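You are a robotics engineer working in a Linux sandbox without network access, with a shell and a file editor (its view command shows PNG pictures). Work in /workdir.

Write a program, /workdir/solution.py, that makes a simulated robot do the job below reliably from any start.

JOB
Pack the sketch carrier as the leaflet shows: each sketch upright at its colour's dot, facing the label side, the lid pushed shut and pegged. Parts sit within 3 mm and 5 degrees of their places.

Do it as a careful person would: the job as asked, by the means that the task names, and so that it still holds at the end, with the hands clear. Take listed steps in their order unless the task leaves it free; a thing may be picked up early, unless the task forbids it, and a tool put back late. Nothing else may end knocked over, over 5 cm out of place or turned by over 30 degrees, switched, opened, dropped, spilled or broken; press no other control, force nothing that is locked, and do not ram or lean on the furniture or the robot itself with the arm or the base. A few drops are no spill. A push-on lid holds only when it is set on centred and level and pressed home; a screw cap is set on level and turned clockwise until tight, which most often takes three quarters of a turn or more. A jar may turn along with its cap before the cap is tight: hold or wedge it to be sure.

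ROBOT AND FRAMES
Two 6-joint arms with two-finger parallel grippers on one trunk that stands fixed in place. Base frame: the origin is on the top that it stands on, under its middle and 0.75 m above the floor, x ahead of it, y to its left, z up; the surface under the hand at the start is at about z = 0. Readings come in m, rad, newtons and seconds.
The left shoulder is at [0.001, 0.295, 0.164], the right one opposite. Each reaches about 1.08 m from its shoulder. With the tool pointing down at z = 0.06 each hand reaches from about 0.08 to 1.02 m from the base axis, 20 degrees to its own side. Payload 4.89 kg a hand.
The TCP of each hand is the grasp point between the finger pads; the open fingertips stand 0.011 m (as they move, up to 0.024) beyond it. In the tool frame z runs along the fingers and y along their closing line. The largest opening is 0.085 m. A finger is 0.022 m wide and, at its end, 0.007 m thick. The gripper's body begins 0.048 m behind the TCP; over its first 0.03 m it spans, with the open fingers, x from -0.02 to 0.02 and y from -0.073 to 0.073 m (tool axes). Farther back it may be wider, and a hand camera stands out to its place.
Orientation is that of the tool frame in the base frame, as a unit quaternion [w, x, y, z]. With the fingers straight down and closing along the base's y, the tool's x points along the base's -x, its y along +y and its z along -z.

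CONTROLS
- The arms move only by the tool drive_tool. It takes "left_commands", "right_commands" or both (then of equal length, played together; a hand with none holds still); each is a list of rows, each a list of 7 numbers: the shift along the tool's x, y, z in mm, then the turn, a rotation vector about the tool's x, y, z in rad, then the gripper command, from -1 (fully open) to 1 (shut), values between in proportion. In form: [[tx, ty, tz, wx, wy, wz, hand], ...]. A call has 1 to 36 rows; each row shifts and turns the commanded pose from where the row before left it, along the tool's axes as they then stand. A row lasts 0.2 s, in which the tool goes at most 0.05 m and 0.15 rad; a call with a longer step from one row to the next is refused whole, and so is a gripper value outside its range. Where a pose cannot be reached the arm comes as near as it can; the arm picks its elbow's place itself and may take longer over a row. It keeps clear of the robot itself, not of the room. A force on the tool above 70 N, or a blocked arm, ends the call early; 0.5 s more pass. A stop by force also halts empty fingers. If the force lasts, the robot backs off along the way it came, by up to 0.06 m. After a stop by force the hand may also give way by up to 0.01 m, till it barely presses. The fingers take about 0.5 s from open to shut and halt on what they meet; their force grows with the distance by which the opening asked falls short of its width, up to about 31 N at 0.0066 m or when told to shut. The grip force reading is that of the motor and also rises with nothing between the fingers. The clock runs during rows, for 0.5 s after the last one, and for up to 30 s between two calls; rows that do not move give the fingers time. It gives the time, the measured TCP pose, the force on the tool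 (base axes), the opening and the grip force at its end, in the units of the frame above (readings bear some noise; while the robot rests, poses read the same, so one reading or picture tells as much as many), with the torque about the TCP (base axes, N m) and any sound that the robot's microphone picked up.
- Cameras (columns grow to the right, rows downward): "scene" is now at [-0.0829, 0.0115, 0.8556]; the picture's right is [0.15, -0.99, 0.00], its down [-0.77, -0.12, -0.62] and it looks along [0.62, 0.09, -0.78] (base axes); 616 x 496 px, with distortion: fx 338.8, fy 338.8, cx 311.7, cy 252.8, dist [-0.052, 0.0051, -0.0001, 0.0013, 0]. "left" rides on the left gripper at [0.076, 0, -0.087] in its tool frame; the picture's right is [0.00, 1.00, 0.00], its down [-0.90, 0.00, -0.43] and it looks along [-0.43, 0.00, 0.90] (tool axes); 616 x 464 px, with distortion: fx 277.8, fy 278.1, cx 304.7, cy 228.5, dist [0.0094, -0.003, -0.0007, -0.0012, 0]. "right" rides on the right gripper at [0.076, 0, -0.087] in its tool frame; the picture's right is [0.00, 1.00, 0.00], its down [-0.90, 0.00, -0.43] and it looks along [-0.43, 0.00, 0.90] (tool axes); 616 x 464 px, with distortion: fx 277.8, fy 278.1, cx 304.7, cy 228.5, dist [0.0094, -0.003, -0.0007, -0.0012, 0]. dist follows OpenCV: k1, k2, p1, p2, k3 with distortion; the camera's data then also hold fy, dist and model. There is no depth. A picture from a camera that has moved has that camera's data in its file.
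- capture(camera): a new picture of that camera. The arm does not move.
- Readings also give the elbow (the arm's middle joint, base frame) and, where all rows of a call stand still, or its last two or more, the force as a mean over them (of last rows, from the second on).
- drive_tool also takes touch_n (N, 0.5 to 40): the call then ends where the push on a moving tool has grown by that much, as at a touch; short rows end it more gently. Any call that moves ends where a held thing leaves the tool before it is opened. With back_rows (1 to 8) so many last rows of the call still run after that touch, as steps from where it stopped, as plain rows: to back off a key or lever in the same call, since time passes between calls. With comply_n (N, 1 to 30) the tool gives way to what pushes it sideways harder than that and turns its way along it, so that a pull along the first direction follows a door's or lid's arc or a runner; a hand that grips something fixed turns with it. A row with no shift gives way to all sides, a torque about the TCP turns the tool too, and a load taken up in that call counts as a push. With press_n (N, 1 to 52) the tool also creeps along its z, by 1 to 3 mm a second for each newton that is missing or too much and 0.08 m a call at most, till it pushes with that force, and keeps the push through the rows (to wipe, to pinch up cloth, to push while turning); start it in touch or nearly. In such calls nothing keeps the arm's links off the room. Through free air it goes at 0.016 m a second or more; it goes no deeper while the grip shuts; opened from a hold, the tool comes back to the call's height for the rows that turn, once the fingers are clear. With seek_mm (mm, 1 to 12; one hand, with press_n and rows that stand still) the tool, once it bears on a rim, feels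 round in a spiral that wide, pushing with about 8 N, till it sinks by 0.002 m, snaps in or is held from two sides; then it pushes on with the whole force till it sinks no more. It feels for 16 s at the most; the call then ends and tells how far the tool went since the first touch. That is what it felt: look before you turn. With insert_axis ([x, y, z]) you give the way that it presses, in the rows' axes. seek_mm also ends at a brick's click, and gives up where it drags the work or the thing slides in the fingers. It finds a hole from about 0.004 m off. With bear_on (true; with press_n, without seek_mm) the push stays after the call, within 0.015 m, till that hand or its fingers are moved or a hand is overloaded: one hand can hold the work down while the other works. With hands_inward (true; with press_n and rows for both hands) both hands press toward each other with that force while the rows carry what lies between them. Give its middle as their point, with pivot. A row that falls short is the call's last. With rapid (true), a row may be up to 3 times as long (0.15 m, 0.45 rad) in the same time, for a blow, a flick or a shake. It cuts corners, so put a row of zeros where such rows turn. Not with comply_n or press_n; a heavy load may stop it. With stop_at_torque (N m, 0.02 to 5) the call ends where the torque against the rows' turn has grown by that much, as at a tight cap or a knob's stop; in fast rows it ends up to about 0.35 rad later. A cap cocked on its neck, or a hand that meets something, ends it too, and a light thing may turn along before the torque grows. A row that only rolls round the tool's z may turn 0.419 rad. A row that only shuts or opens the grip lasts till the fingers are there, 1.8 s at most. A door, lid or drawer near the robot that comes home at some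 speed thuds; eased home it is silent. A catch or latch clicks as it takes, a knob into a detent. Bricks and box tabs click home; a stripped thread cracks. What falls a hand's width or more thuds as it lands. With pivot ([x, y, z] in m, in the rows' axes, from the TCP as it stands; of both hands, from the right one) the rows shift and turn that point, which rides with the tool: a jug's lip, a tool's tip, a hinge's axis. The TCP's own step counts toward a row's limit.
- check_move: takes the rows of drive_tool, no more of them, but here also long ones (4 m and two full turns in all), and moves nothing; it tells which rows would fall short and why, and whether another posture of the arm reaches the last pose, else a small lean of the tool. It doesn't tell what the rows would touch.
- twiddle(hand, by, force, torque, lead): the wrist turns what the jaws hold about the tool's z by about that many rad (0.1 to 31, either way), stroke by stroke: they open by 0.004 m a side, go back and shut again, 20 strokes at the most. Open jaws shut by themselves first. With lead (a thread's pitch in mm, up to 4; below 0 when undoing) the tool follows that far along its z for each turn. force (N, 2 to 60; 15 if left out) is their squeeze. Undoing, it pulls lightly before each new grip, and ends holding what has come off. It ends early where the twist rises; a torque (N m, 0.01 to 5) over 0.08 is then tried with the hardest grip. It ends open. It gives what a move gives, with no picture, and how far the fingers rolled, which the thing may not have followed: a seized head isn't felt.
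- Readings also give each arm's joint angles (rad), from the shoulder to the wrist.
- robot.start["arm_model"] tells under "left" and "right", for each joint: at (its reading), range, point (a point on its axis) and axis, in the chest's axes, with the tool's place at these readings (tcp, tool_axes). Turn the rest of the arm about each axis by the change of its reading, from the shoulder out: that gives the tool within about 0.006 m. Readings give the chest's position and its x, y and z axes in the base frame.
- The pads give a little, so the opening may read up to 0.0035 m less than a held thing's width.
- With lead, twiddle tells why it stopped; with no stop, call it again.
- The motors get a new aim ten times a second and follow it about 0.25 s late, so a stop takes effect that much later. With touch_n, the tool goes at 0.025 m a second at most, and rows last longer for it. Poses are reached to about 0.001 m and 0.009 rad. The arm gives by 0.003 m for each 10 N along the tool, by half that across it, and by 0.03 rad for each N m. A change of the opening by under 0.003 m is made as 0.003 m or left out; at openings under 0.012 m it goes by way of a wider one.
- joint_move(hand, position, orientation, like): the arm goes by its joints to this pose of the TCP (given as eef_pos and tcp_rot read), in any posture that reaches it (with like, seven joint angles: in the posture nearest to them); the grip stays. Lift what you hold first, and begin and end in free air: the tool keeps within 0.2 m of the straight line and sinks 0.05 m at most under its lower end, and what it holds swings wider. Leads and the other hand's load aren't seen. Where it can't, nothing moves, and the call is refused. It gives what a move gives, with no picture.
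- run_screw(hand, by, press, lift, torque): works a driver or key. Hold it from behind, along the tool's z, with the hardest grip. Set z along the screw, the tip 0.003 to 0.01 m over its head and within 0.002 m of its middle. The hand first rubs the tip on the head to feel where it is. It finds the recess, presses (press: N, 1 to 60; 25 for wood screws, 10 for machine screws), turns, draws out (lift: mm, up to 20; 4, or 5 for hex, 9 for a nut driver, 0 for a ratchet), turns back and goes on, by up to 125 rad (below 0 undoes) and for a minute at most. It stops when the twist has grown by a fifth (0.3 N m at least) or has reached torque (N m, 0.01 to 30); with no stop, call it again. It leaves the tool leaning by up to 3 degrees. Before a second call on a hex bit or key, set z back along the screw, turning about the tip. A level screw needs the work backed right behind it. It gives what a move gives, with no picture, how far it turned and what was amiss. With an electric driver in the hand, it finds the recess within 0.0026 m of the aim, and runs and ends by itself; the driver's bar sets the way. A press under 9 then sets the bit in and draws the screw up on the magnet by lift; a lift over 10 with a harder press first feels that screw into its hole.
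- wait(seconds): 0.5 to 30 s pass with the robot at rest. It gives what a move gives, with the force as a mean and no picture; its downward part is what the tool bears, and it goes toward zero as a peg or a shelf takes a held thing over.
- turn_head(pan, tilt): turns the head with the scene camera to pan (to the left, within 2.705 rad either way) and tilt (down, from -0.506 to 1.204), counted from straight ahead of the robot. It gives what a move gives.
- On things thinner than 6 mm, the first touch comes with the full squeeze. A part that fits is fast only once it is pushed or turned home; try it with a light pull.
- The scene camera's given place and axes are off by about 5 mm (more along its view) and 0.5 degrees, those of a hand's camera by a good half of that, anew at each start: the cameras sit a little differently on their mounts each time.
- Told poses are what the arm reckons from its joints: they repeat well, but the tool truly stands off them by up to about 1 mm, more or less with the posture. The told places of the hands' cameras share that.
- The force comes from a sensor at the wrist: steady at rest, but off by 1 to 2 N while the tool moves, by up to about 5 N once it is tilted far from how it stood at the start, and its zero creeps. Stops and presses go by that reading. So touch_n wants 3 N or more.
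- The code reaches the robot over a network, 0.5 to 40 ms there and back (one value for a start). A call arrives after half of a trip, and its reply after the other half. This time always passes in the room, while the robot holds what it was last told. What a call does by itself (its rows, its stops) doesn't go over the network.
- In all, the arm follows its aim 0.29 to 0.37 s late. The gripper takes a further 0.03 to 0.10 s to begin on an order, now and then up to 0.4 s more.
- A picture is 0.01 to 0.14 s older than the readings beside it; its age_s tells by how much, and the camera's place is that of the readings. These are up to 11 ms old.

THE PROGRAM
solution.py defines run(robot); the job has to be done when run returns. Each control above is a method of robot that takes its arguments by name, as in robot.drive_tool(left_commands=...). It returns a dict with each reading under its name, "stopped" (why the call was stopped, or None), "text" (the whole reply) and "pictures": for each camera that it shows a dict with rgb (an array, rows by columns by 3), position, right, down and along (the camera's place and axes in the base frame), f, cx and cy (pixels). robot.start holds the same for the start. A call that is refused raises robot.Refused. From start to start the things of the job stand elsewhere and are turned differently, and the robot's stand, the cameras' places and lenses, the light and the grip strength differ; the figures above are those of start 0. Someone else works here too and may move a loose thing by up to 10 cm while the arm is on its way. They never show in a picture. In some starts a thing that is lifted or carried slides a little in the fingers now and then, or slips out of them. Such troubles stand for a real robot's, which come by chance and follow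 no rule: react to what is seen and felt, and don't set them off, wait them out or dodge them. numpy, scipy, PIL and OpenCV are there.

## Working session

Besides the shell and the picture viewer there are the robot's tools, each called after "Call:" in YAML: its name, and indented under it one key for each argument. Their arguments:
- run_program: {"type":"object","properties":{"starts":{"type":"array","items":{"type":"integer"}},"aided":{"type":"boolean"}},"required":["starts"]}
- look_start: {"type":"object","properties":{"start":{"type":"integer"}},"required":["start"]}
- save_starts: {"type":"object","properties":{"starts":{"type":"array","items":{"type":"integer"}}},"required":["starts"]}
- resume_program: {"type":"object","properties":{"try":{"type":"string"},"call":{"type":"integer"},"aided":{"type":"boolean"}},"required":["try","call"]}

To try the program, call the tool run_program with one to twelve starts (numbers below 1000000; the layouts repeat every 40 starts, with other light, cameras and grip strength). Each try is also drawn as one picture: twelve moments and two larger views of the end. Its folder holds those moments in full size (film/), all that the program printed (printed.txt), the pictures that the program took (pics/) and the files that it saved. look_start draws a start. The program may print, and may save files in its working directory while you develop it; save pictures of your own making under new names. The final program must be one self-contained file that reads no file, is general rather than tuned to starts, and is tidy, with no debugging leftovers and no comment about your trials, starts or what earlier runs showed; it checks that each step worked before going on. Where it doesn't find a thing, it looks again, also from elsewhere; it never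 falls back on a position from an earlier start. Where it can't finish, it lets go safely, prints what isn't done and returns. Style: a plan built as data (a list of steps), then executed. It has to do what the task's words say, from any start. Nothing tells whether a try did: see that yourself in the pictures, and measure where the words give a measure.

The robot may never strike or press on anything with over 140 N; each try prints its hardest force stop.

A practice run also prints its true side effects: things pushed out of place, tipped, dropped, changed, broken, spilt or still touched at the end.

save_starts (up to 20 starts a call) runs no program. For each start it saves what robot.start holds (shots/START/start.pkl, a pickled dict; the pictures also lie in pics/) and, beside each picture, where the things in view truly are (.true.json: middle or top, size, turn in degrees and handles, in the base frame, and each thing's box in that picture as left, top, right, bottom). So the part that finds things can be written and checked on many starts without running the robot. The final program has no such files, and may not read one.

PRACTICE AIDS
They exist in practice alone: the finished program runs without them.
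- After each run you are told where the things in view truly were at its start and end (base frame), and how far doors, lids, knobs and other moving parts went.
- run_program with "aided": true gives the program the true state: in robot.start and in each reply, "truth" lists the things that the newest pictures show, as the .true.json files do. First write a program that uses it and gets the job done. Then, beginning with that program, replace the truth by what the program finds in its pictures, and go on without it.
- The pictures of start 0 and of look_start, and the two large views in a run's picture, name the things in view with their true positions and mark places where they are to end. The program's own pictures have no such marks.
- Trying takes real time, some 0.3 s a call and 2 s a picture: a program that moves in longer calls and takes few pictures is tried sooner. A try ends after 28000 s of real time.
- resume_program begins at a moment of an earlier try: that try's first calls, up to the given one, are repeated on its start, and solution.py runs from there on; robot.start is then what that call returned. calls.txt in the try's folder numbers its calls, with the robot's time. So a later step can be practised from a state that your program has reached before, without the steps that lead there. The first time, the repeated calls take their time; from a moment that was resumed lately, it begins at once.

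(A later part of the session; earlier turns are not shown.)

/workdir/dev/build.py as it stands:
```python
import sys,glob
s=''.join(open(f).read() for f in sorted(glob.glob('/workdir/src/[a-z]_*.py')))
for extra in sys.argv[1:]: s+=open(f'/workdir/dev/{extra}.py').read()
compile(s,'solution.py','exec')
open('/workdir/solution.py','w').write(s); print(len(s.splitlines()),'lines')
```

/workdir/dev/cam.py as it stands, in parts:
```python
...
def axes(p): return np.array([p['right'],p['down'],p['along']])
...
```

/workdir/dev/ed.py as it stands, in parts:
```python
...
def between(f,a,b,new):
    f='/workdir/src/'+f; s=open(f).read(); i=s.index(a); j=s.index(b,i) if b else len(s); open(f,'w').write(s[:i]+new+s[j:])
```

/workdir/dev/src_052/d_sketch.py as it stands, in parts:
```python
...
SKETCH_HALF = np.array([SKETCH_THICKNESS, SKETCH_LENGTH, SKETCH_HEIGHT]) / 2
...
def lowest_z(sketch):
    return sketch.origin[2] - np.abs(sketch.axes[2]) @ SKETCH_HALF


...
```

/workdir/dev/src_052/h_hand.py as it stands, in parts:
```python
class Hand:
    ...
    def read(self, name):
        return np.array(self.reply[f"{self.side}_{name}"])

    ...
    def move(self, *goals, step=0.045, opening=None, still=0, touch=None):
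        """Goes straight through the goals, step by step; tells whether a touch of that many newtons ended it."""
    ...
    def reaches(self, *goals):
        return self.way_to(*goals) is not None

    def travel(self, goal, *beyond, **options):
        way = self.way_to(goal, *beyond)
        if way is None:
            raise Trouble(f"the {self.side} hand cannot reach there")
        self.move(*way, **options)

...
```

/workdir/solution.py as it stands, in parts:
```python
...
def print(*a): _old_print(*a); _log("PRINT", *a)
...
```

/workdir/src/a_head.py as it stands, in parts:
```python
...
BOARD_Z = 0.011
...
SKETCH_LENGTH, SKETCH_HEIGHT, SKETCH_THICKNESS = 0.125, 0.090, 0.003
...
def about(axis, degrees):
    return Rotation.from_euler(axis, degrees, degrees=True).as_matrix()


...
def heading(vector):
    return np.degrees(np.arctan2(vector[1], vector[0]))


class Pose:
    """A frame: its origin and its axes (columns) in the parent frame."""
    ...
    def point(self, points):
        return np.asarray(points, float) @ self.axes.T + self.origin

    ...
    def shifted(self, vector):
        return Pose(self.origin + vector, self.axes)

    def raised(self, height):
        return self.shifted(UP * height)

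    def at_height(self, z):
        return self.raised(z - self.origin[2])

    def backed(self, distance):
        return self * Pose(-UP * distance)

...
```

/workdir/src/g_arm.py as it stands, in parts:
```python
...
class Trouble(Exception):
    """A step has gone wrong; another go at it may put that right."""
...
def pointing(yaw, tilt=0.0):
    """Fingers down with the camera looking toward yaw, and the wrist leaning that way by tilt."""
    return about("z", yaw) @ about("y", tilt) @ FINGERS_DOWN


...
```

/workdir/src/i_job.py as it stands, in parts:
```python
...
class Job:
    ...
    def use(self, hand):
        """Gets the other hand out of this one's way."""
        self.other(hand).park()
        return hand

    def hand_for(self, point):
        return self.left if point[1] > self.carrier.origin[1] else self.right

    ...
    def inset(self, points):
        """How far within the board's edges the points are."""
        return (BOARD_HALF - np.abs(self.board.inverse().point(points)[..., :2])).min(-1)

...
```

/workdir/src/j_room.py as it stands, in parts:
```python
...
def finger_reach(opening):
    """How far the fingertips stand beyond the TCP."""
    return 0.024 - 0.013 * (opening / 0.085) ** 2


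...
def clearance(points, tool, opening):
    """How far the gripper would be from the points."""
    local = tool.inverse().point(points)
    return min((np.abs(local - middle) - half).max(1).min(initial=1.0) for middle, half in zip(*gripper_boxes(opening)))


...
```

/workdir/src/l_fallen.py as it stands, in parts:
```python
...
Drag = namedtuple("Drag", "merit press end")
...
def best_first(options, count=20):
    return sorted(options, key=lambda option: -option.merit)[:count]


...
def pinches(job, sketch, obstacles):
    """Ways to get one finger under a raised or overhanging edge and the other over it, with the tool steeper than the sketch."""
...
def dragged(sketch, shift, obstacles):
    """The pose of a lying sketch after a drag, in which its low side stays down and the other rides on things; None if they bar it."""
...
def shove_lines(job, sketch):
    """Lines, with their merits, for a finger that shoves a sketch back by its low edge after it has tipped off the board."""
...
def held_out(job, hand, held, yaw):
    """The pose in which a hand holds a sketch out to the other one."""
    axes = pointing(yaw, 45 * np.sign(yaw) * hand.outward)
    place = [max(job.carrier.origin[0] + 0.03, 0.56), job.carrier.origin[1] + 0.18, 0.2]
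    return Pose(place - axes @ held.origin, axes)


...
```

```bash
cd /workdir; cut -c1-150 runs/056_start2/log.txt
```

```text
 221.0 r  [ 274.1 -220.4   87.8] e[ 0.6 -0.5  0. ] r[ 0.1 -0.4 -0. ] F[ 0.2  0.3 -0.5] gap0.0  
BLUE [ 333. -223.   12.] 87.0 102
 224.2 r  [ 273. -223.   89.] e[0.  0.7 0.2] r[ 0.  -0.2  0. ] F[ 1.2 -0.4 -0.6] gap0.0  
 225.2 r  [ 273. -223.   36.] e[-0.1  0.6  0.3] r[ 0.  -0.1 -0.1] F[ 0.4 -0.4 -0.3] gap0.0  
 227.5 r  [ 273. -223.   14.] e[-0.3  0.4 10. ] r[ 0.  -0.2 -0.1] F[0.8 0.1 0.2] gap0.0 TOUCH 
 228.3 r  [ 272.7 -222.6   24.8] e[ 0.1  0.  -0.6] r[0. 0. 0.] F[0.6 0.  0.2] gap0.0  
 230.1 r  [ 287.7 -222.6   24.8] e[0.8 0.  0. ] r[0. 0. 0.] F[ 0.2 -0.3 -0.5] gap0.0  
 231.1 r  [ 287.7 -222.6   89.8] e[ 0.4 -0.2  0.2] r[ 0.1 -0.   0. ] F[ 0.9 -0.1 -0.6] gap0.0  
BLUE [ 344. -221.   14.] 90.0 100
TRIAL -90 0.001 0.003 -1
 234.3 r  [ 364. -221.   88.] e[ 0.4 -0.1 -0.6] r[-0.   0.2  0.2] F[ 0.5 -0.4 -0.2] gap0.0  
 235.1 r  [ 364. -221.   53.] e[-0.3 -0.2 -0.5] r[-0.1  0.2  0.3] F[0.7 0.1 0.1] gap0.0  
 237.2 r  [ 364. -221.   28.] e[-0.3 -0.1 14.1] r[-0.   0.2  0.3] F[0.8 0.3 0.1] gap0.0 TOUCH 
 238.2 r  [ 363.7 -221.1   41.1] e[0.  0.1 0.2] r[0. 0. 0.] F[ 0.3 -0.2 -0.1] gap0.0  
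 240.4 r  [ 363.7 -245.1   41.1] e[0.7 0.1 0.2] r[0. 0. 0.] F[ 0.6 -0.4  0. ] gap0.0  
 241.6 r  [ 364.1 -245.1   91.2] e[-0.2  0.2  0.1] r[ 0.1 -0.1 -0. ] F[ 0.5 -0.1 -0.3] gap0.0  
BLUE [ 341. -221.   12.] 90.0 90
TRIAL -90 0.003 0.003 1
 242.4 r  [ 361. -221.   88.] e[0.2 0.3 0.3] r[-0.2  0.1 -0.2] F[ 0.6 -1.1  0.1] gap0.0  
 243.2 r  [ 361. -221.   53.] e[-0.   0.3 -0.3] r[-0.2 -0.  -0.2] F[ 0.5  0.1 -0.2] gap0.0  
 245.8 r  [ 361. -221.   28.] e[0.1 0.5 9.3] r[ 0.  -0.2 -0.2] F[ 0.  -0.4  0.7] gap0.0 TOUCH 
 246.8 r  [ 361.1 -220.5   34.3] e[0.  0.  2.8] r[0. 0. 0.] F[-2.  -1.1  8.8] gap0.0  
 249.0 r  [ 361.1 -196.5   34.3] e[ 1.  -1.5  2.9] r[-0.2 -0.2 -0. ] F[ 1.4 -3.1  7.6] gap0.0  
 250.2 r  [ 361.6 -197.2   85.8] e[-0.6 -0.1 -1.2] r[0.1 0.1 0. ] F[ 0.7 -0.7 -0.5] gap0.0  
BLUE [ 341. -211.   12.] 90.0 90
TRIAL -90 0.001 0.012 -1
 251.0 r  [ 361. -211.   88.] e[ 0.1  0.7 -0.7] r[ 0.1 -0.2 -0.2] F[ 0.  -0.3 -0.6] gap0.0  
 251.8 r  [ 361. -211.   53.] e[-0.1  0.  -0.5] r[-0.1 -0.1 -0.2] F[ 0.7  0.2 -0.7] gap0.0  
 254.3 r  [ 361. -211.   28.] e[-0.1  0.2  9.4] r[ 0.  -0.2 -0.2] F[0.8 0.  0.5] gap0.0 TOUCH 
 255.3 r  [ 360.9 -210.8   36.4] e[0.  0.  0.9] r[0. 0. 0.] F[ 0.1 -0.2  2.6] gap0.0  
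 256.3 r  [ 360.9 -234.8   36.4] e[0.3 0.8 1.1] r[0. 0. 0.] F[1.2 1.4 2.2] gap0.0  
 257.4 r  [ 361.1 -234.4   87. ] e[-0.8 -0.5 -0.3] r[0.  0.3 0. ] F[ 1.  -0.6 -0.7] gap0.0  
BLUE [ 341. -233.   12.] 90.0 90
TRIAL -90 0.003 0.012 1
 258.3 r  [ 361. -233.   88.] e[ 0.7 -0.5 -0.5] r[-0.   0.2  0.3] F[ 0.2 -0.3 -0.5] gap0.0  
 259.1 r  [ 361. -233.   53.] e[ 0.4 -0.4 -0.3] r[-0.   0.2  0.3] F[ 0.7 -0.1 -0.1] gap0.0  
 261.6 r  [ 361. -233.   28.] e[-0.1 -0.3  9.4] r[-0.   0.2  0.3] F[0.4 0.  0.7] gap0.0 TOUCH 
 262.6 r  [ 360.9 -233.3   34.4] e[0.1 0.  2.7] r[0. 0. 0.] F[-1.3 -0.4  8.6] gap0.0  
 263.6 r  [ 360.9 -209.3   34.4] e[ 0.8 -0.5  2.7] r[-0.2 -0.2  0. ] F[ 0.6 -3.6  7.4] gap0.0  
 264.7 r  [ 361.3 -209.5   85.8] e[ 0.1  0.3 -1. ] r[ 0.  0. -0.] F[ 0.7 -0.4 -0.8] gap0.0  
BLUE [ 341. -212.   12.] 90.0 90
TRIAL -90 0.006 0.006 -1
 265.6 r  [ 361. -212.   88.] e[ 0.5  0.6 -1.2] r[-0.   0.2 -0.2] F[ 0.5 -0.5 -0.3] gap0.0  
 266.4 r  [ 361. -212.   53.] e[-0.4  0.7 -1. ] r[-0.   0.3 -0.2] F[ 0.6 -0.3 -0.1] gap0.0  
 268.8 r  [ 361. -212.   28.] e[0.2 0.8 9.5] r[-0.   0.2 -0.2] F[0.8 0.1 0.6] gap0.0 TOUCH 
 269.8 r  [ 361.2 -211.2   31.5] e[0.1 0.  5.5] r[0. 0. 0.] F[-2.9 -1.2 16.9] gap0.0  
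 271.2 r  [ 361.2 -235.2   31.5] e[1.7 1.6 5.4] r[ 0.2 -0.2 -0. ] F[ 1.1  5.5 15.4] gap0.0  
 272.4 r  [ 362.  -234.4   84.2] e[-1.5 -0.9 -3.2] r[ 0.1 -0.1 -0. ] F[ 1.3 -0.2  0.5] gap0.0  
BLUE [ 341. -225.   12.] 90.0 90
TRIAL 0 0.001 0.003 1
 275.6 r  [ 361. -225.   88.] e[-0.5 -0.9 -1.5] r[ 0.  -0.1  0.1] F[ 0.5 -0.3 -0.6] gap0.0  
 276.4 r  [ 361. -225.   53.] e[-0.4 -0.8 -1.4] r[-0.1  0.1  0. ] F[ 1.  -0.4  0.8] gap0.0  
 278.9 r  [ 361. -225.   28.] e[-0.4 -0.7  9.5] r[ 0.  -0.1 -0.1] F[ 0.8 -0.6  0.9] gap0.0 TOUCH 
 279.9 r  [ 360.6 -225.7   36.5] e[0.  0.  0.9] r[0.  0.1 0.1] F[ 0.7 -0.6  3.3] gap0.0  
 282.1 r  [ 360.6 -201.7   36.5] e[ 0.4 -0.4  0.8] r[-0.1  0.1  0.1] F[ 1.2 -1.8  3. ] gap0.0  
 283.2 r  [ 360.8 -201.9   86.9] e[-0.2  0.  -0.5] r[ 0. -0. -0.] F[ 1.4  0.  -0.1] gap0.0  
BLUE [ 341. -213.   12.] 90.0 90
TRIAL 0 0.003 0.012 -1
 284.1 r  [ 361. -213.   88.] e[-0.4  0.5 -0.5] r[ 0.  -0.1  0. ] F[ 0.6 -0.4  0.4] gap0.0  
 284.9 r  [ 361. -213.   53.] e[-0.  -0.2 -0.5] r[-0.1  0.1 -0.1] F[1.2 0.1 0.6] gap0.0  
 287.4 r  [ 361. -213.   28.] e[ 0.3 -0.1  9.4] r[0. 0. 0.] F[1.2 0.  0.8] gap0.0 TOUCH 
 288.4 r  [ 361.3 -213.1   34.4] e[0.1 0.  2.7] r[ 0.   0.  -0.1] F[-1.  -0.6  8.8] gap0.0  
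 289.4 r  [ 361.3 -237.1   34.4] e[0.4 1.2 2.7] r[ 0.2 -0.1  0. ] F[0.2 2.9 8.4] gap0.0  
 290.6 r  [ 361.5 -236.5   85.8] e[-0.7 -0.3 -1.3] r[-0.1 -0.1 -0.1] F[ 0.3  0.  -0.3] gap0.0  
BLUE [ 341. -233.   12.] 90.0 90
```

```bash
cd /workdir; python3 - <<'E'
exec(open('dev/ed.py').read())
between('l_fallen.py','def shove_lines(','def held_out(','''def lines_onto_board(job, sketch):
    """Lines, with their merits, for a finger that presses flat a sketch tipped over the board's edge, and draws it back."""
    uphill = about("z", heading(-sketch.axes[:, 0]))[:, 0]
    beyond = max(0, -job.inset(sketch.origin))
    spot = sketch.at_height(BOARD_Z + SKETCH_THICKNESS).origin + min(beyond + 0.022, 0.037) * uphill
    for up in np.linspace(0.006, beyond + 0.018, 8):
        yield up, spot, spot + up * uphill


def lines_to_room(job, sketch, obstacles):
    """Lines, with their merits, for a finger that drags a sketch to where it can be pinched, or has more room."""
    uphill = about("z", heading(-sketch.axes[:, 0] if sketch.axes[2, 0] < 0.9995 else sketch.axes[:, 2]))
    for up, aside in itertools.product((0, 0.014, 0.028, -0.04), (0, 0.022, -0.022, 0.044, -0.044)):
        end = dragged(sketch, uphill @ [up, aside, 0], obstacles) if up or aside else None
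        if end is not None and job.inset(end.origin) > min(0.006, job.inset(sketch.origin) - 0.004):
            room = np.linalg.norm(obstacles - end.origin, axis=1).min(initial=0.2)
            merit = max((pinch.merit for pinch in pinches(job, end, obstacles)), default=room - 1)
            spots = [[SKETCH_HALF[0], *(along * uphill[:, 0] @ sketch.axes[:, 1:])] for along in (-0.015, 0.015)]
            spot = next((spot for spot in spots if job.inset(sketch.point(spot)) > 0.005), spots[0])
            yield merit - 0.02 * abs(aside), sketch.point(spot), end.point(spot) + uphill @ [up, aside, 0] / 10


def drags(job, sketch, obstacles):
    """Ways to drag a sketch by its face, with shut fingers."""
    tipped_off = lowest_z(sketch) < BOARD_Z - 0.004 and abs(sketch.origin[2] - BOARD_Z) < 0.005
    lines = lines_onto_board(job, sketch) if tipped_off else lines_to_room(job, sketch, obstacles)
    for (merit, *ends), yaw in itertools.product(lines, (-90, 0, 90, 180)):
        poses = [Pose(point, pointing(yaw)).backed(finger_reach(0)) for point in ends]
        if all(clearance(obstacles, pose, 0) > 0.003 for pose in poses):
            yield Drag(merit, *poses)


def drag_free(job, sketch, obstacles):
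    """Presses lightly and draws briskly, as a slow finger creeps over the face."""
    hand = job.use(job.hand_for(sketch.origin))
    drag = next((drag for drag in best_first(drags(job, sketch, obstacles)) if hand.reaches(drag.press, drag.end)), None)
    if drag is None:
        raise Trouble("there is no room for the fingers round it")
    hand.travel(drag.press.raised(0.018), drag.press, drag.end, opening=0.001)
    if hand.move(drag.press.raised(-0.01), step=0.002, touch=4):
        hand.move(hand.aim.raised(-0.0015), still=1)
        hand.move(hand.aim.shifted(drag.end.origin - drag.press.origin), step=0.014)
    hand.move(hand.aim.raised(0.03), step=0.01)


''')
E
sed -n '/^def lines_onto/,/^def held_out/p' src/l_fallen.py | tail -5; cat dev/ed.py; cat dev/tE.py | head -40
```

```text
        hand.move(hand.aim.shifted(drag.end.origin - drag.press.origin), step=0.014)
    hand.move(hand.aim.raised(0.03), step=0.01)


def held_out(job, hand, held, yaw):
def sub(f,a,b):
    f='/workdir/src/'+f; s=open(f).read(); assert s.count(a)==1,(f,a,s.count(a)); open(f,'w').write(s.replace(a,b))
def between(f,a,b,new):
    f='/workdir/src/'+f; s=open(f).read(); i=s.index(a); j=s.index(b,i) if b else len(s); open(f,'w').write(s[:i]+new+s[j:])
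from lab import *
for s,n,sk in LAND:
    job=fake_job(s,n); ob=obstacle_points(job,n,sk.origin); t0=time.time()
    ps=[p for p in untried(pinches(job,sk,ob)) if can_pinch(job.hand_for(p.pose.backed(0.2).origin),p)][:1]
    ts=[] if ps or sk.axes[2,0]<0.99 else untried(tiltings(job,sk,ob))
    print(s,n,np.round((sk.origin-job.carrier.origin)*1000),'n',np.round(sk.axes[:,0]*100),'P' if ps else '',f'{ps[0].merit*1000:.0f} {np.round(-ps[0].pose.axes[:,2]*10)} o{ps[0].opening*1000:.0f}' if ps else '',f'T{len(ts)} {ts[0].merit*1000:.0f}' if ts else '',flush=True)
```

```bash
cd /workdir; python3 dev/build.py hook exp_near
```

```text
2258 lines
```

Call:
run_program:
  starts: [38,2,12,8,1,14]
  aided: true

```text
start 38: the program ran to its end; ended at 574 s after 391 calls; force stops 0; side effects: none; picture: runs/057_start38/film.png
truly, at the start (base frame, m): pink sea sketch middle [0.511, -0.22, 0.056], turned 90.0 degrees; yellow sea sketch middle [0.401, 0.355, 0.056], turned 90.0 degrees; blue sea sketch middle [0.401, -0.22, 0.056], turned 90.0 degrees; green sea sketch middle [0.511, 0.355, 0.056], turned 90.0 degrees; orange sea sketch middle [0.621, -0.22, 0.056], turned 90.0 degrees; purple sea sketch middle [0.621, 0.355, 0.056], turned 90.0 degrees; sliding lid middle [0.562, 0.187, 0.023], turned 78.0 degrees; locking peg middle [0.568, -0.073, 0.027], turned -104.0 degrees; sketch carrier middle [0.465, 0.006, 0.065], turned 90.0 degrees; sketch carrier work board middle [0.5, 0.05, 0.015], turned 90.0 degrees; sketch carrier leaflet middle [0.172, 0.031, 0.133], turned 92.0 degrees
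truly, at the end (base frame, m): pink sea sketch middle [0.515, -0.22, 0.056], turned 90.0 degrees; yellow sea sketch middle [0.497, 0.0, 0.062], turned 90.0 degrees; blue sea sketch middle [0.478, -0.001, 0.062], turned 90.0 degrees; green sea sketch middle [0.51, 0.355, 0.056], turned 90.0 degrees; orange sea sketch middle [0.624, -0.219, 0.056], turned 90.0 degrees; purple sea sketch middle [0.622, 0.356, 0.056], turned 90.0 degrees; sliding lid middle [0.563, 0.188, 0.023], turned 78.0 degrees; sketch carrier leaflet middle [0.21, 0.037, 0.133], turned 82.0 degrees
pack the yellow sketch: it slipped out of the left hand
pack the blue sketch: it slipped out of the right hand
The carrier is packed, shut and pegged.

start 2: the program ran to its end; ended at 445 s after 328 calls; force stops 0; side effects: none; picture: runs/057_start2/film.png
truly, at the start (base frame, m): pink sea sketch middle [0.511, -0.22, 0.056], turned 90.0 degrees; yellow sea sketch middle [0.401, 0.355, 0.056], turned 90.0 degrees; blue sea sketch middle [0.401, -0.22, 0.056], turned 90.0 degrees; green sea sketch middle [0.511, 0.355, 0.056], turned 90.0 degrees; orange sea sketch middle [0.621, -0.22, 0.056], turned 90.0 degrees; purple sea sketch middle [0.621, 0.355, 0.056], turned 90.0 degrees; sliding lid middle [0.588, 0.186, 0.023], turned 90.0 degrees; locking peg middle [0.589, -0.125, 0.027], turned 112.0 degrees; sketch carrier middle [0.465, 0.006, 0.065], turned 90.0 degrees; sketch carrier work board middle [0.5, 0.05, 0.015], turned 90.0 degrees; sketch carrier leaflet middle [0.189, 0.066, 0.133], turned 84.0 degrees
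truly, at the end (base frame, m): pink sea sketch middle [0.51, -0.22, 0.056], turned 90.0 degrees; yellow sea sketch middle [0.496, 0.001, 0.062], turned 90.0 degrees; blue sea sketch middle [0.477, 0.0, 0.062], turned 90.0 degrees; green sea sketch middle [0.51, 0.355, 0.056], turned 90.0 degrees; orange sea sketch middle [0.62, -0.22, 0.056], turned 90.0 degrees; purple sea sketch middle [0.62, 0.355, 0.056], turned 90.0 degrees; sliding lid middle [0.588, 0.186, 0.023], turned 90.0 degrees; locking peg middle [0.589, -0.125, 0.027], turned 112.0 degrees; sketch carrier leaflet middle [0.192, 0.067, 0.133], turned 83.0 degrees
pack the yellow sketch: it slipped out of the left hand
pack the blue sketch: it slipped out of the right hand
The carrier is packed, shut and pegged.

start 12: the program ran to its end; ended at 422 s after 308 calls; force stops 0; side effects: none; picture: runs/057_start12/film.png
truly, at the start (base frame, m): pink sea sketch middle [0.561, -0.22, 0.056], turned 90.0 degrees; yellow sea sketch middle [0.451, 0.355, 0.056], turned 90.0 degrees; blue sea sketch middle [0.451, -0.22, 0.056], turned 90.0 degrees; green sea sketch middle [0.561, 0.355, 0.056], turned 90.0 degrees; orange sea sketch middle [0.671, -0.22, 0.056], turned 90.0 degrees; purple sea sketch middle [0.671, 0.355, 0.056], turned 90.0 degrees; sliding lid middle [0.604, 0.195, 0.023], turned 176.0 degrees; locking peg middle [0.687, -0.084, 0.027], turned 171.0 degrees; sketch carrier middle [0.515, 0.006, 0.065], turned 90.0 degrees; sketch carrier work board middle [0.55, 0.05, 0.015], turned 90.0 degrees; sketch carrier leaflet middle [0.226, 0.073, 0.133], turned 82.0 degrees
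truly, at the end (base frame, m): pink sea sketch middle [0.561, -0.22, 0.056], turned 90.0 degrees; yellow sea sketch middle [0.546, -0.001, 0.062], turned 90.0 degrees; blue sea sketch middle [0.527, -0.001, 0.062], turned 90.0 degrees; green sea sketch middle [0.561, 0.355, 0.056], turned 90.0 degrees; orange sea sketch middle [0.671, -0.22, 0.056], turned 90.0 degrees; purple sea sketch middle [0.671, 0.355, 0.056], turned 90.0 degrees; sliding lid middle [0.604, 0.195, 0.023], turned 176.0 degrees; locking peg middle [0.687, -0.084, 0.027], turned 171.0 degrees; sketch carrier leaflet middle [0.226, 0.073, 0.133], turned 82.0 degrees
pack the yellow sketch: it slipped out of the left hand
pack the blue sketch: it slipped out of the right hand
The carrier is packed, shut and pegged.

start 8: the program ran to its end; ended at 303 s after 243 calls; force stops 0; side effects: none; picture: runs/057_start8/film.png
truly, at the start (base frame, m): pink sea sketch middle [0.511, -0.32, 0.056], turned 90.0 degrees; yellow sea sketch middle [0.401, 0.255, 0.056], turned 90.0 degrees; blue sea sketch middle [0.401, -0.32, 0.056], turned 90.0 degrees; green sea sketch middle [0.511, 0.255, 0.056], turned 90.0 degrees; orange sea sketch middle [0.621, -0.32, 0.056], turned 90.0 degrees; purple sea sketch middle [0.621, 0.255, 0.056], turned 90.0 degrees; sliding lid middle [0.588, 0.086, 0.023], turned 90.0 degrees; locking peg middle [0.67, -0.159, 0.016], turned -56.0 degrees; sketch carrier leaflet middle [0.186, -0.064, 0.133], turned 88.0 degrees; sketch carrier middle [0.465, -0.094, 0.065], turned 90.0 degrees; sketch carrier work board middle [0.5, -0.05, 0.015], turned 90.0 degrees
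truly, at the end (base frame, m): pink sea sketch middle [0.511, -0.32, 0.056], turned 90.0 degrees; yellow sea sketch middle [0.498, -0.101, 0.062], turned 90.0 degrees; blue sea sketch middle [0.479, -0.1, 0.062], turned 90.0 degrees; green sea sketch middle [0.511, 0.255, 0.056], turned 90.0 degrees; orange sea sketch middle [0.621, -0.32, 0.056], turned 90.0 degrees; purple sea sketch middle [0.621, 0.255, 0.056], turned 90.0 degrees; sliding lid middle [0.588, 0.086, 0.023], turned 90.0 degrees; locking peg middle [0.67, -0.159, 0.016], turned -56.0 degrees; sketch carrier middle [0.468, -0.094, 0.065], turned 90.0 degrees
pack the yellow sketch: it slipped out of the left hand
pack the blue sketch: it slipped out of the right hand
The carrier is packed, shut and pegged.

start 1: the program ran to its end; ended at 503 s after 363 calls; force stops 0; side effects: none; picture: runs/057_start1/film.png
truly, at the start (base frame, m): pink sea sketch middle [0.611, -0.17, 0.056], turned 90.0 degrees; yellow sea sketch middle [0.501, 0.405, 0.056], turned 90.0 degrees; blue sea sketch middle [0.501, -0.17, 0.056], turned 90.0 degrees; green sea sketch middle [0.611, 0.405, 0.056], turned 90.0 degrees; orange sea sketch middle [0.721, -0.17, 0.056], turned 90.0 degrees; purple sea sketch middle [0.721, 0.405, 0.056], turned 90.0 degrees; sliding lid middle [0.657, 0.242, 0.023], turned 12.0 degrees; locking peg middle [0.662, -0.047, 0.027], turned -44.0 degrees; sketch carrier middle [0.565, 0.056, 0.065], turned 90.0 degrees; sketch carrier leaflet middle [0.319, 0.184, 0.133], turned 91.0 degrees; sketch carrier work board middle [0.6, 0.1, 0.015], turned 90.0 degrees
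truly, at the end (base frame, m): pink sea sketch middle [0.611, -0.17, 0.056], turned 90.0 degrees; yellow sea sketch middle [0.597, 0.05, 0.062], turned 90.0 degrees; blue sea sketch middle [0.577, 0.05, 0.062], turned 90.0 degrees; green sea sketch middle [0.611, 0.405, 0.056], turned 90.0 degrees; orange sea sketch middle [0.721, -0.17, 0.056], turned 90.0 degrees; purple sea sketch middle [0.721, 0.405, 0.056], turned 90.0 degrees; sliding lid middle [0.657, 0.242, 0.023], turned 12.0 degrees; sketch carrier leaflet middle [0.319, 0.184, 0.133], turned 91.0 degrees
pack the yellow sketch: it slipped out of the left hand
pack the blue sketch: it slipped out of the right hand
The carrier is packed, shut and pegged.

start 14: the program ran to its end; ended at 415 s after 310 calls; force stops 0; side effects: none; picture: runs/057_start14/film.png
truly, at the start (base frame, m): pink sea sketch middle [0.561, -0.22, 0.056], turned 90.0 degrees; yellow sea sketch middle [0.451, 0.355, 0.056], turned 90.0 degrees; blue sea sketch middle [0.451, -0.22, 0.056], turned 90.0 degrees; green sea sketch middle [0.561, 0.355, 0.056], turned 90.0 degrees; orange sea sketch middle [0.671, -0.22, 0.056], turned 90.0 degrees; purple sea sketch middle [0.671, 0.355, 0.056], turned 90.0 degrees; sliding lid middle [0.588, 0.194, 0.023], turned -4.0 degrees; locking peg middle [0.709, -0.101, 0.027], turned -22.0 degrees; sketch carrier middle [0.515, 0.006, 0.065], turned 90.0 degrees; sketch carrier work board middle [0.55, 0.05, 0.015], turned 90.0 degrees; sketch carrier leaflet middle [0.224, 0.086, 0.133], turned 96.0 degrees
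truly, at the end (base frame, m): pink sea sketch middle [0.561, -0.22, 0.056], turned 90.0 degrees; yellow sea sketch middle [0.547, 0.0, 0.062], turned 90.0 degrees; blue sea sketch middle [0.527, -0.001, 0.062], turned 90.0 degrees; green sea sketch middle [0.561, 0.355, 0.056], turned 90.0 degrees; orange sea sketch middle [0.671, -0.22, 0.056], turned 90.0 degrees; purple sea sketch middle [0.671, 0.355, 0.056], turned 90.0 degrees; sliding lid middle [0.588, 0.194, 0.023], turned -4.0 degrees; locking peg middle [0.709, -0.101, 0.027], turned -22.0 degrees; sketch carrier leaflet middle [0.231, 0.089, 0.133], turned 94.0 degrees
pack the yellow sketch: it slipped out of the left hand
pack the blue sketch: it slipped out of the right hand
The carrier is packed, shut and pegged.
```

```bash
cd /workdir; for s in $(ls -d runs/057_*); do echo "== $s"; grep "DROP\|PRINT\|PINCH\|      sight_fallen\|drag_free" $s/log.txt | grep -v "F\[.*gap0.0  $" | cut -c1-150; done
```

```text
== runs/057_start1
DROP left 3 [502.8 405.7 195.3]
PRINT pack the yellow sketch: it slipped out of the left hand
      sight_fallen [453.8 407.6  19.4] y-179.2 t70.9,-2.3
      PINCH left merit 2.0 open 26.0 back [43.1  9.2 89.8] slide [0. 0. 0.]
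DROP right 2 [ 502.9 -170.6  173. ]
PRINT pack the blue sketch: it slipped out of the right hand
      sight_fallen [ 429.  -170.2   11.2] y-180.0 t78.2,0.3
 361.8 r pinch_fallen/drag_free [ 456.1 -170.2   28. ] e[ 0.8  0.1 10.5] r[-0.   0.2  0.3] F[-0.3  0.1  0.5] gap0.0 TOUCH 
      sight_fallen [ 441.1 -170.6   12.2] y138.2 t89.5,-0.4
      PINCH right merit -1.5 open 14.7 back [ -1.3 -81.5  57.9] slide [ 0.1 11.  -0.1]
PRINT The carrier is packed, shut and pegged.
== runs/057_start12
DROP left 4 [452.1 354.1 217.7]
PRINT pack the yellow sketch: it slipped out of the left hand
DROP right 3 [ 452.5 -219.5  195.3]
PRINT pack the blue sketch: it slipped out of the right hand
      sight_fallen [ 385.8 -220.5   12.2] y86.3 t89.7,-0.3
 230.2 r pinch_fallen/drag_free [ 400.7 -222.1   27.7] e[ 0.8  0.2 10.7] r[ 0.1 -0.2 -0.1] F[0.3 0.9 0.5] gap0.0 TOUCH 
      sight_fallen [ 383.4 -241.8   11.9] y180.0 t78.7,1.2
 288.1 r pinch_fallen/drag_free [ 406.4 -241.8   28. ] e[-0.   0.4 10.6] r[-0.2 -0.  -0. ] F[0.4 0.1 1.3] gap0.0 TOUCH 
      sight_fallen [ 388.7 -244.4   12.2] y68.2 t89.9,-0.1
      PINCH right merit -24.2 open 14.7 back [ -3.6 -81.7  57.5] slide [ 0.5 11.  -0. ]
PRINT The carrier is packed, shut and pegged.
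== runs/057_start14
DROP left 4 [452.8 355.6 217.7]
PRINT pack the yellow sketch: it slipped out of the left hand
      sight_fallen [388.9 355.8  12.9] y9.0 t87.8,-0.3
      PINCH left merit -0.3 open 16.8 back [  2.3 -81.6  57.8] slide [-0.  11.  -0.1]
DROP right 2 [ 451.9 -220.1  173. ]
PRINT pack the blue sketch: it slipped out of the right hand
      sight_fallen [ 389.1 -220.3   12.6] y110.5 t89.9,-0.1
      PINCH right merit -19.1 open 14.7 back [  0.8 -81.9  57.4] slide [-0.1 11.  -0. ]
PRINT The carrier is packed, shut and pegged.
== runs/057_start2
DROP left 3 [402.5 356.  195.3]
PRINT pack the yellow sketch: it slipped out of the left hand
DROP right 3 [ 402.5 -220.4  195.3]
PRINT pack the blue sketch: it slipped out of the right hand
      sight_fallen [ 331.9 -222.    12.1] y-179.1 t78.9,1.4
 217.8 r pinch_fallen/drag_free [ 357.5 -221.6   28. ] e[ 0.4  0.3 10.5] r[0.1 0.2 0.2] F[ 0.2 -0.1  0. ] gap0.0 TOUCH 
      sight_fallen [ 338.5 -223.8   12.5] y60.0 t89.9,-0.1
 275.8 r pinch_fallen/drag_free [ 353.5 -224.7   27.9] e[ 0.8 -0.5 10.6] r[-0.2 -0.  -0. ] F[1.2 0.1 0.6] gap0.0 TOUCH 
      sight_fallen [ 336.6 -270.2   12.6] y20.8 t89.4,-0.2
      PINCH right merit 4.4 open 23.8 back [ 20.3 -82.9  52.1] slide [0. 0. 0.]
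PRINT The carrier is packed, shut and pegged.
== runs/057_start38
DROP left 3 [402.5 355.8 195.3]
PRINT pack the yellow sketch: it slipped out of the left hand
      sight_fallen [333.8 355.8  12.4] y-177.9 t76.4,0.5
 164.0 l pinch_fallen/drag_free [359.2 356.7  28. ] e[0.2 0.7 9.8] r[-0.2 -0.1 -0.2] F[0.1 0.2 2. ] gap0.0 TOUCH 
      sight_fallen [340.7 356.1  12.4] y174.0 t89.5,-0.0
      PINCH left merit -1.5 open 14.7 back [-0.2 82.  57.3] slide [ -0. -11.   0.]
DROP right 4 [ 402.9 -220.4  217.7]
PRINT pack the blue sketch: it slipped out of the right hand
      sight_fallen [ 340.9 -220.    12.2] y165.0 t89.5,-0.1
 395.4 r pinch_fallen/drag_free [ 355.8 -220.1   27.9] e[ 0.3 -0.4 11. ] r[-0.1 -0.2  0.2] F[-0.2  0.4  0.6] gap0.0 TOUCH 
      sight_fallen [ 341.3 -265.2   12.2] y58.8 t89.2,-0.7
      PINCH right merit 4.4 open 23.8 back [ 24.3 -81.4  52.8] slide [0. 0. 0.]
PRINT The carrier is packed, shut and pegged.
== runs/057_start8
DROP left 4 [403.6 253.8 217.7]
PRINT pack the yellow sketch: it slipped out of the left hand
DROP right 2 [ 402.4 -320.3  173. ]
PRINT pack the blue sketch: it slipped out of the right hand
      sight_fallen [ 336.6 -320.1   12. ] y115.3 t89.7,-0.3
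      PINCH right merit -12.7 open 14.7 back [  0.7 -81.6  57.8] slide [-0.1 11.  -0.1]
PRINT The carrier is packed, shut and pegged.
```

```bash
cd /workdir; rm -rf dev/src_057; cp -r src dev/src_057; python3 dev/build.py; python3 - <<'E'
import ast,re
s=open('solution.py').read(); t=ast.parse(s)
names=set()
for n in ast.walk(t):
    if isinstance(n,(ast.FunctionDef,ast.ClassDef)): names.add(n.name)
for n in t.body:
    if isinstance(n,ast.Assign):
        for x in ast.walk(n.targets[0]):
            if isinstance(x,ast.Name): names.add(x.id)
    if isinstance(n,(ast.Import,ast.ImportFrom)):
        for a in n.names: names.add((a.asname or a.name).split('.')[0])
print('unused',[n for n in names if len(re.findall(r'\b'+n+r'\b',s))<2])
print('longest',max(len(l) for l in s.splitlines()))
print([ (i,l) for i,l in enumerate(s.splitlines()) if re.search(r'open\(|truth|start \d|trial|debug|TODO',l)])
E
python3 -m pyflakes solution.py 2>&1 | head; cat src/a_head.py src/k_sketches.py src/g_arm.py
```

```text
2135 lines
unused ['run', '__mul__']
longest 149
[]
python3.13: No module named pyflakes
"""Packs six sketches into their carrier, slides the lid shut and pegs it."""
import contextlib
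import itertools
from collections import namedtuple

import cv2
import numpy as np
from scipy.optimize import least_squares
from scipy.spatial.distance import cdist
from scipy.spatial.transform import Rotation

# Sizes of the parts, in metres. Places on the carrier are in its own frame:
# the origin is under its middle, x points to the label, y to the rail with the dots.
BOARD_Z = 0.011
BOARD_MIDDLE, BOARD_HALF = (0.035, 0.044, 0.0), np.array([0.165, 0.38])
RIM_Z = 0.120
RAIL_Z = 0.1105
CARRIER_HALF = 0.076
DOT_Y = 0.0665
DOT_RADIUS = 0.0043
SLOT_Y = -0.0065
SEAT_Z = 0.017
HOLE_Y = 0.0655
SKETCH_LENGTH, SKETCH_HEIGHT, SKETCH_THICKNESS = 0.125, 0.090, 0.003
STAND_TOP_Z = 0.031

# A paint is a list of (lowest hue, highest hue, least saturation), hues in degrees.
# slot: place along the carrier; tint: log ratio of the dot's colour to that of the wood.
Colour = namedtuple("Colour", "slot tint paint")
COLOURS = {
    "pink": Colour(0.050, (0.12, -0.22, 0.41), [(315, 361, 0.22)]),
    "yellow": Colour(0.030, (0.14, 0.21, -0.52), [(39, 72, 0.64), (49, 72, 0.42)]),
    "blue": Colour(0.010, (-1.12, -0.29, 0.58), [(195, 235, 0.26)]),
    "green": Colour(-0.010, (-0.96, -0.12, -0.16), [(88, 165, 0.24)]),
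    "orange": Colour(-0.030, (0.12, -0.33, -0.82), [(13, 26, 0.67), (14, 22.5, 0.5)]),
    "purple": Colour(-0.050, (-0.54, -0.71, 0.35), [(245, 312, 0.24)]),
}

UP = np.array([0.0, 0.0, 1.0])
FINGERS_DOWN = np.diag([-1.0, 1.0, -1.0])


# ---------------------------------------------------------------- geometry

def about(axis, degrees):
    return Rotation.from_euler(axis, degrees, degrees=True).as_matrix()


def turned(vector):
    return Rotation.from_rotvec(vector).as_matrix()


def turn_of(matrix):
    return Rotation.from_matrix(matrix).as_rotvec()


def unit(vector):
    return vector / np.linalg.norm(vector, axis=-1, keepdims=True)


def wrapped(degrees):
    return (degrees + 180.0) % 360.0 - 180.0


def heading(vector):
    return np.degrees(np.arctan2(vector[1], vector[0]))


class Pose:
    """A frame: its origin and its axes (columns) in the parent frame."""

    def __init__(self, origin, axes=np.eye(3)):
        self.origin = np.array(origin, float)
        self.axes = np.array(axes, float)

    def __mul__(self, other):
        return Pose(self.point(other.origin), self.axes @ other.axes)

    def point(self, points):
        return np.asarray(points, float) @ self.axes.T + self.origin

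    def inverse(self):
        return Pose(-self.origin @ self.axes, self.axes.T)

    def shifted(self, vector):
        return Pose(self.origin + vector, self.axes)

    def raised(self, height):
        return self.shifted(UP * height)

    def at_height(self, z):
        return self.raised(z - self.origin[2])

    def backed(self, distance):
        return self * Pose(-UP * distance)

    def nudged(self, change):
        """Shifted and turned along and about its own axes."""
        return self * Pose(change[:3], turned(change[3:]))

    @property
    def yaw(self):
        return heading(self.axes[:, 0])


def flat_pose(x, y, yaw, z=0.0):
    return Pose([x, y, z], about("z", yaw))




# ---------------------------------------------------------------- packing a sketch

SKETCH_GRIP = Pose([0, 0, SKETCH_HEIGHT / 2 + 0.005], pointing(-90))


def slot_of(name):
    """Where a sketch is to end, in the carrier's frame."""
    return Pose([COLOURS[name].slot, SLOT_Y, SEAT_Z + SKETCH_HEIGHT / 2])


def sketch_spots(job, name):
    """Rough places where a sketch may be, from ever more pictures."""
    def pictures():
        yield job.scene()
        job.left.park()
        job.right.park()
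        yield job.scene()
        for hand in (job.left, job.right):
            pose = Pose(job.carrier.origin + [-0.17, 0.06 + 0.29 * hand.outward, 0.34], pointing(-90))
            if job.use(hand).reaches(pose):
                yield hand.look_from(pose, opening=0.015)
        yield from job.overviews()

    for view in pictures():
        spots = [spot for spot in spot_sketch(view, name) if np.linalg.norm(spot - job.carrier.origin) < 0.55]
        yield from spots[:2]


def beside(point, aside):
    return Pose(point + [aside, -0.03, 0], pointing(-90)).at_height(0.21)


def sight_standing(job, name, spots):
    """A close picture of a sketch that stands at one of the spots, and its pose with x toward the robot."""
    for near in spots:
        hand = job.use(job.hand_for(near))
        for aside in (-0.09, -0.14, -0.09):
            if not hand.reaches(beside(near, aside)):
                continue
            view = hand.look_from(beside(near, aside), opening=0.015)
            sketch = find_sketch(view, name, near)
            if sketch is not None and sketch.axes[2, 2] > 0.9:
                off, near = np.linalg.norm((sketch.origin - near)[:2]), sketch.origin
                if off < 0.03:
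                    return view, sketch
    raise Unseen("it doesn't show")


def locate_standing(job, name):
    """The pose of a sketch that stands upright; its painted face is sought on both sides, and noted at first sight."""
    known = name in job.faces
    view, sketch = sight_standing(job, name, [job.stands[name].origin] if known else sketch_spots(job, name))
    faces = [face_image(side, sketch) for side in (view, job.hand_for(sketch.origin).look_from(beside(sketch.origin, 0.1)))]
    painted = np.argmax([detail_of(face) for face in faces])
    sketch = sketch * flat_pose(0, 0, 180 * painted)
    if not known:
        job.faces[name], job.stands[name] = faces[painted], sketch
    if abs(sketch.axes[2, 0]) > 0.1 or face_likeness(faces[painted], job.faces[name]) < 0.5:
        raise Unseen("it doesn't stand upright")
    return sketch


def take_standing(job, name):
    sketch = locate_standing(job, name)
    plumb = about("z", sketch.yaw) @ about("x", np.degrees(np.arcsin(sketch.axes[2, 1])))
    grasp = Pose((sketch * SKETCH_GRIP).point(0.015 * UP), plumb @ SKETCH_GRIP.axes).backed(0.015)
    hand = job.use(job.hand_for(sketch.origin))
    hand.travel(grasp.backed(0.06), opening=0.04)
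    hand.take(grasp, SKETCH_THICKNESS)
    hand.lift()
    return hand


def take_sketch(job, name):
    try:
        return take_standing(job, name)
    except Unseen:
        if name not in job.faces:
            raise
    return take_fallen(job, name)


def lower_into_slot(hand, seat):
    """Takes the held sketch past the high wall, then the rail, then the ribs; tells whether it got down.

    seat is the hand's pose with the sketch home.
    """
    def bottom_at(z, toward_rail=0.0):
        return seat.shifted(seat.axes[:, 0] * toward_rail).raised(z - SEAT_Z)

    hand.move(bottom_at(RIM_Z + 0.012, 0.003), step=0.015)
    if hand.move(bottom_at(RAIL_Z + 0.005, 0.003), step=0.003, touch=4):
        return False
    hand.move(bottom_at(RAIL_Z + 0.005), step=0.002, still=1)
    if hand.move(bottom_at(0.096), step=0.002, touch=4):
        return False
    if not hand.move(bottom_at(SEAT_Z + 0.008), step=0.005, touch=7):
        hand.move(bottom_at(SEAT_Z - 0.004), step=0.002, touch=4)
    return hand.pose.origin[2] < seat.origin[2] + 0.014


def insert_sketch(job, hand, name):
    hover = slot_of(name).shifted([0, -0.010, 0.128]) * SKETCH_GRIP
    for across, along in [(0, 0), (0, 0.001), (0, -0.001), (0.001, 0), (-0.001, 0), (0, 0.002), (0, -0.002)]:
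        view = job.watch_carrier(hand, hover)
        hand.check_grip()
        grip = held_sketch(view, hand.pose * SKETCH_GRIP.inverse()).inverse() * hand.pose
        if lower_into_slot(hand, job.carrier * slot_of(name).shifted([across, along, 0]) * grip):
            return hand.release(0.007, 0.04, -0.0012 * job.carrier.axes[:, 0])
        hand.move(hand.aim.at_height(Hand.TRAVEL_Z), step=0.015)
    raise Trouble("it doesn't go into its slot")


def sketch_is_packed(job, hand, name):
    """Looks from beside the slot: from right above, a sketch that is wedged in it looks like one that is home."""
    try:
        view = job.watch_carrier(hand, Pose([COLOURS[name].slot - 0.055, 0, Hand.TRAVEL_Z], pointing(-90)))
    except Unseen:
        return False
    return edge_shows(view, job.carrier * slot_of(name))


def pack_sketch(job, name):
    if job.first_go(name) or not sketch_is_packed(job, job.use(job.left), name):
        try:
            hand = take_sketch(job, name)
            insert_sketch(job, hand, name)
        except Slip as slip:
            job.lost_at[name] = slip.place
            raise
        hand.move(hand.aim.raised(0.02), opening=0.06)
        if not sketch_is_packed(job, hand, name):
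            raise Trouble("it isn't in its slot")
    job.packed.add(name)
# ---------------------------------------------------------------- the arms

class Trouble(Exception):
    """A step has gone wrong; another go at it may put that right."""


class Unseen(Trouble):
    """A thing isn't where it was looked for."""


class Slip(Trouble):
    """A thing has left a hand."""

    def __init__(self, hand):
        super().__init__(f"it slipped out of the {hand.side} hand")
        self.place = hand.pose.point(0.05 * UP)


def pointing(yaw, tilt=0.0):
    """Fingers down with the camera looking toward yaw, and the wrist leaning that way by tilt."""
    return about("z", yaw) @ about("y", tilt) @ FINGERS_DOWN


def ways(start, goal, step):
    """The rows' poses for a straight move: turning the short way, then with the tool rolling the other way round."""
    turn, shift = turn_of(start.axes.T @ goal.axes), goal.origin - start.origin
    for roll in [0 * UP] if abs(turn[2]) < 0.3 else [0 * UP, -2 * np.pi * np.sign(turn[2]) * UP]:
        count = max(1, int(np.ceil(max(np.linalg.norm(shift) / step, np.linalg.norm(turn + roll) / min(0.13, 6 * step)))))
        yield [Pose(start.origin + shift * part, start.axes @ turned(turn * part) @ turned(roll * part)) for part in np.arange(1, count + 1) / count]


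class Arm:
    """An arm's kinematics, to tell beforehand whether it can follow a way."""

    def __init__(self, reply, side):
        model = reply["arm_model"][side]
        chest = Pose(reply["chest position"], np.array(reply["chest axes"]).T)
        self.used = np.array([low < high for low, high in model["range"]])
        self.rest = np.array(model["at"])[self.used]
        self.limits = np.array(model["range"])[self.used]
        self.points = chest.point(model["point"])[self.used]
        self.axes = unit(np.array(model["axis"])[self.used] @ chest.axes.T)
        self.tool = chest * Pose(model["tcp"], Rotation.from_matrix(np.array(model["tool_axes"]).T).as_matrix())
        self.leaflet_x = np.inf

    def posture(self, joints):
        """The tool's pose, and a point on and the direction of each joint's axis."""
        carried, points, axes = Pose(np.zeros(3)), [], []
        for point, axis, turn in zip(self.points, self.axes, turned(self.axes * (joints - self.rest)[:, None])):
            points.append(carried.point(point))
            axes.append(carried.axes @ axis)
            carried = carried * Pose(point - turn @ point, turn)
        return carried * self.tool, np.array(points), np.array(axes)

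    def links(self, joints):
        """Points along the middle of each link, from the upper arm to the wrist."""
        _, points, axes = self.posture(joints)
        ends = np.array([points[1], points[2] - axes[1] * ((points[2] - points[1]) @ axes[1]), *points[2:]])
        return np.linspace(ends[:-1], ends[1:], 30, axis=1)

    def clears_leaflet(self, joints):
        """Whether the upper arm stays above the leaflet, which stands between the shoulders from leaflet_x on."""
        x, y, z = self.links(joints)[0].T
        return not np.any((x > self.leaflet_x) & (np.abs(y) < 0.22) & (z < 0.34))

    def joints_for(self, pose):
        """The joint angles with the tool in that pose, but for its roll; or None."""
        yaw, tilt = heading(-pose.axes[:, 2]), np.degrees(np.arccos(min(1, -pose.axes[2, 2])))
        return self.solve(Pose(pose.origin, pointing(yaw, tilt) @ about("z", yaw)), self.rest)

    def solve(self, pose, joints):
        """The joint angles for a pose near the given ones, or None."""
        for _ in range(10):
            tool, points, axes = self.posture(joints)
            miss = np.r_[pose.origin - tool.origin, turn_of(pose.axes @ tool.axes.T)]
            if np.abs(miss).max() < 0.001:
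                within = (joints > self.limits[:, 0] + 0.04) & (joints < self.limits[:, 1] - 0.04)
                return joints if within.all() and self.clears_leaflet(joints) else None
            slopes = np.c_[np.cross(axes, tool.origin - points), axes].T
            change = slopes.T @ np.linalg.solve(slopes @ slopes.T + 1e-5 * np.eye(6), miss)
            joints = joints + change / max(1, np.abs(change).max() / 0.6)
        return None

    def route(self, start, joints, goals, step):
        """The poses, row by row, from start through the goals, each turn taken the way round that the wrist allows."""
        path = []
        for goal in goals:
            for leg in ways(path[-1] if path else start, goal, step):
                end = joints
                for pose in leg:
                    end = None if end is None else self.solve(pose, end)
                if end is not None:
                    break
            else:
                return None
            path, joints = path + leg, end
        return path
```

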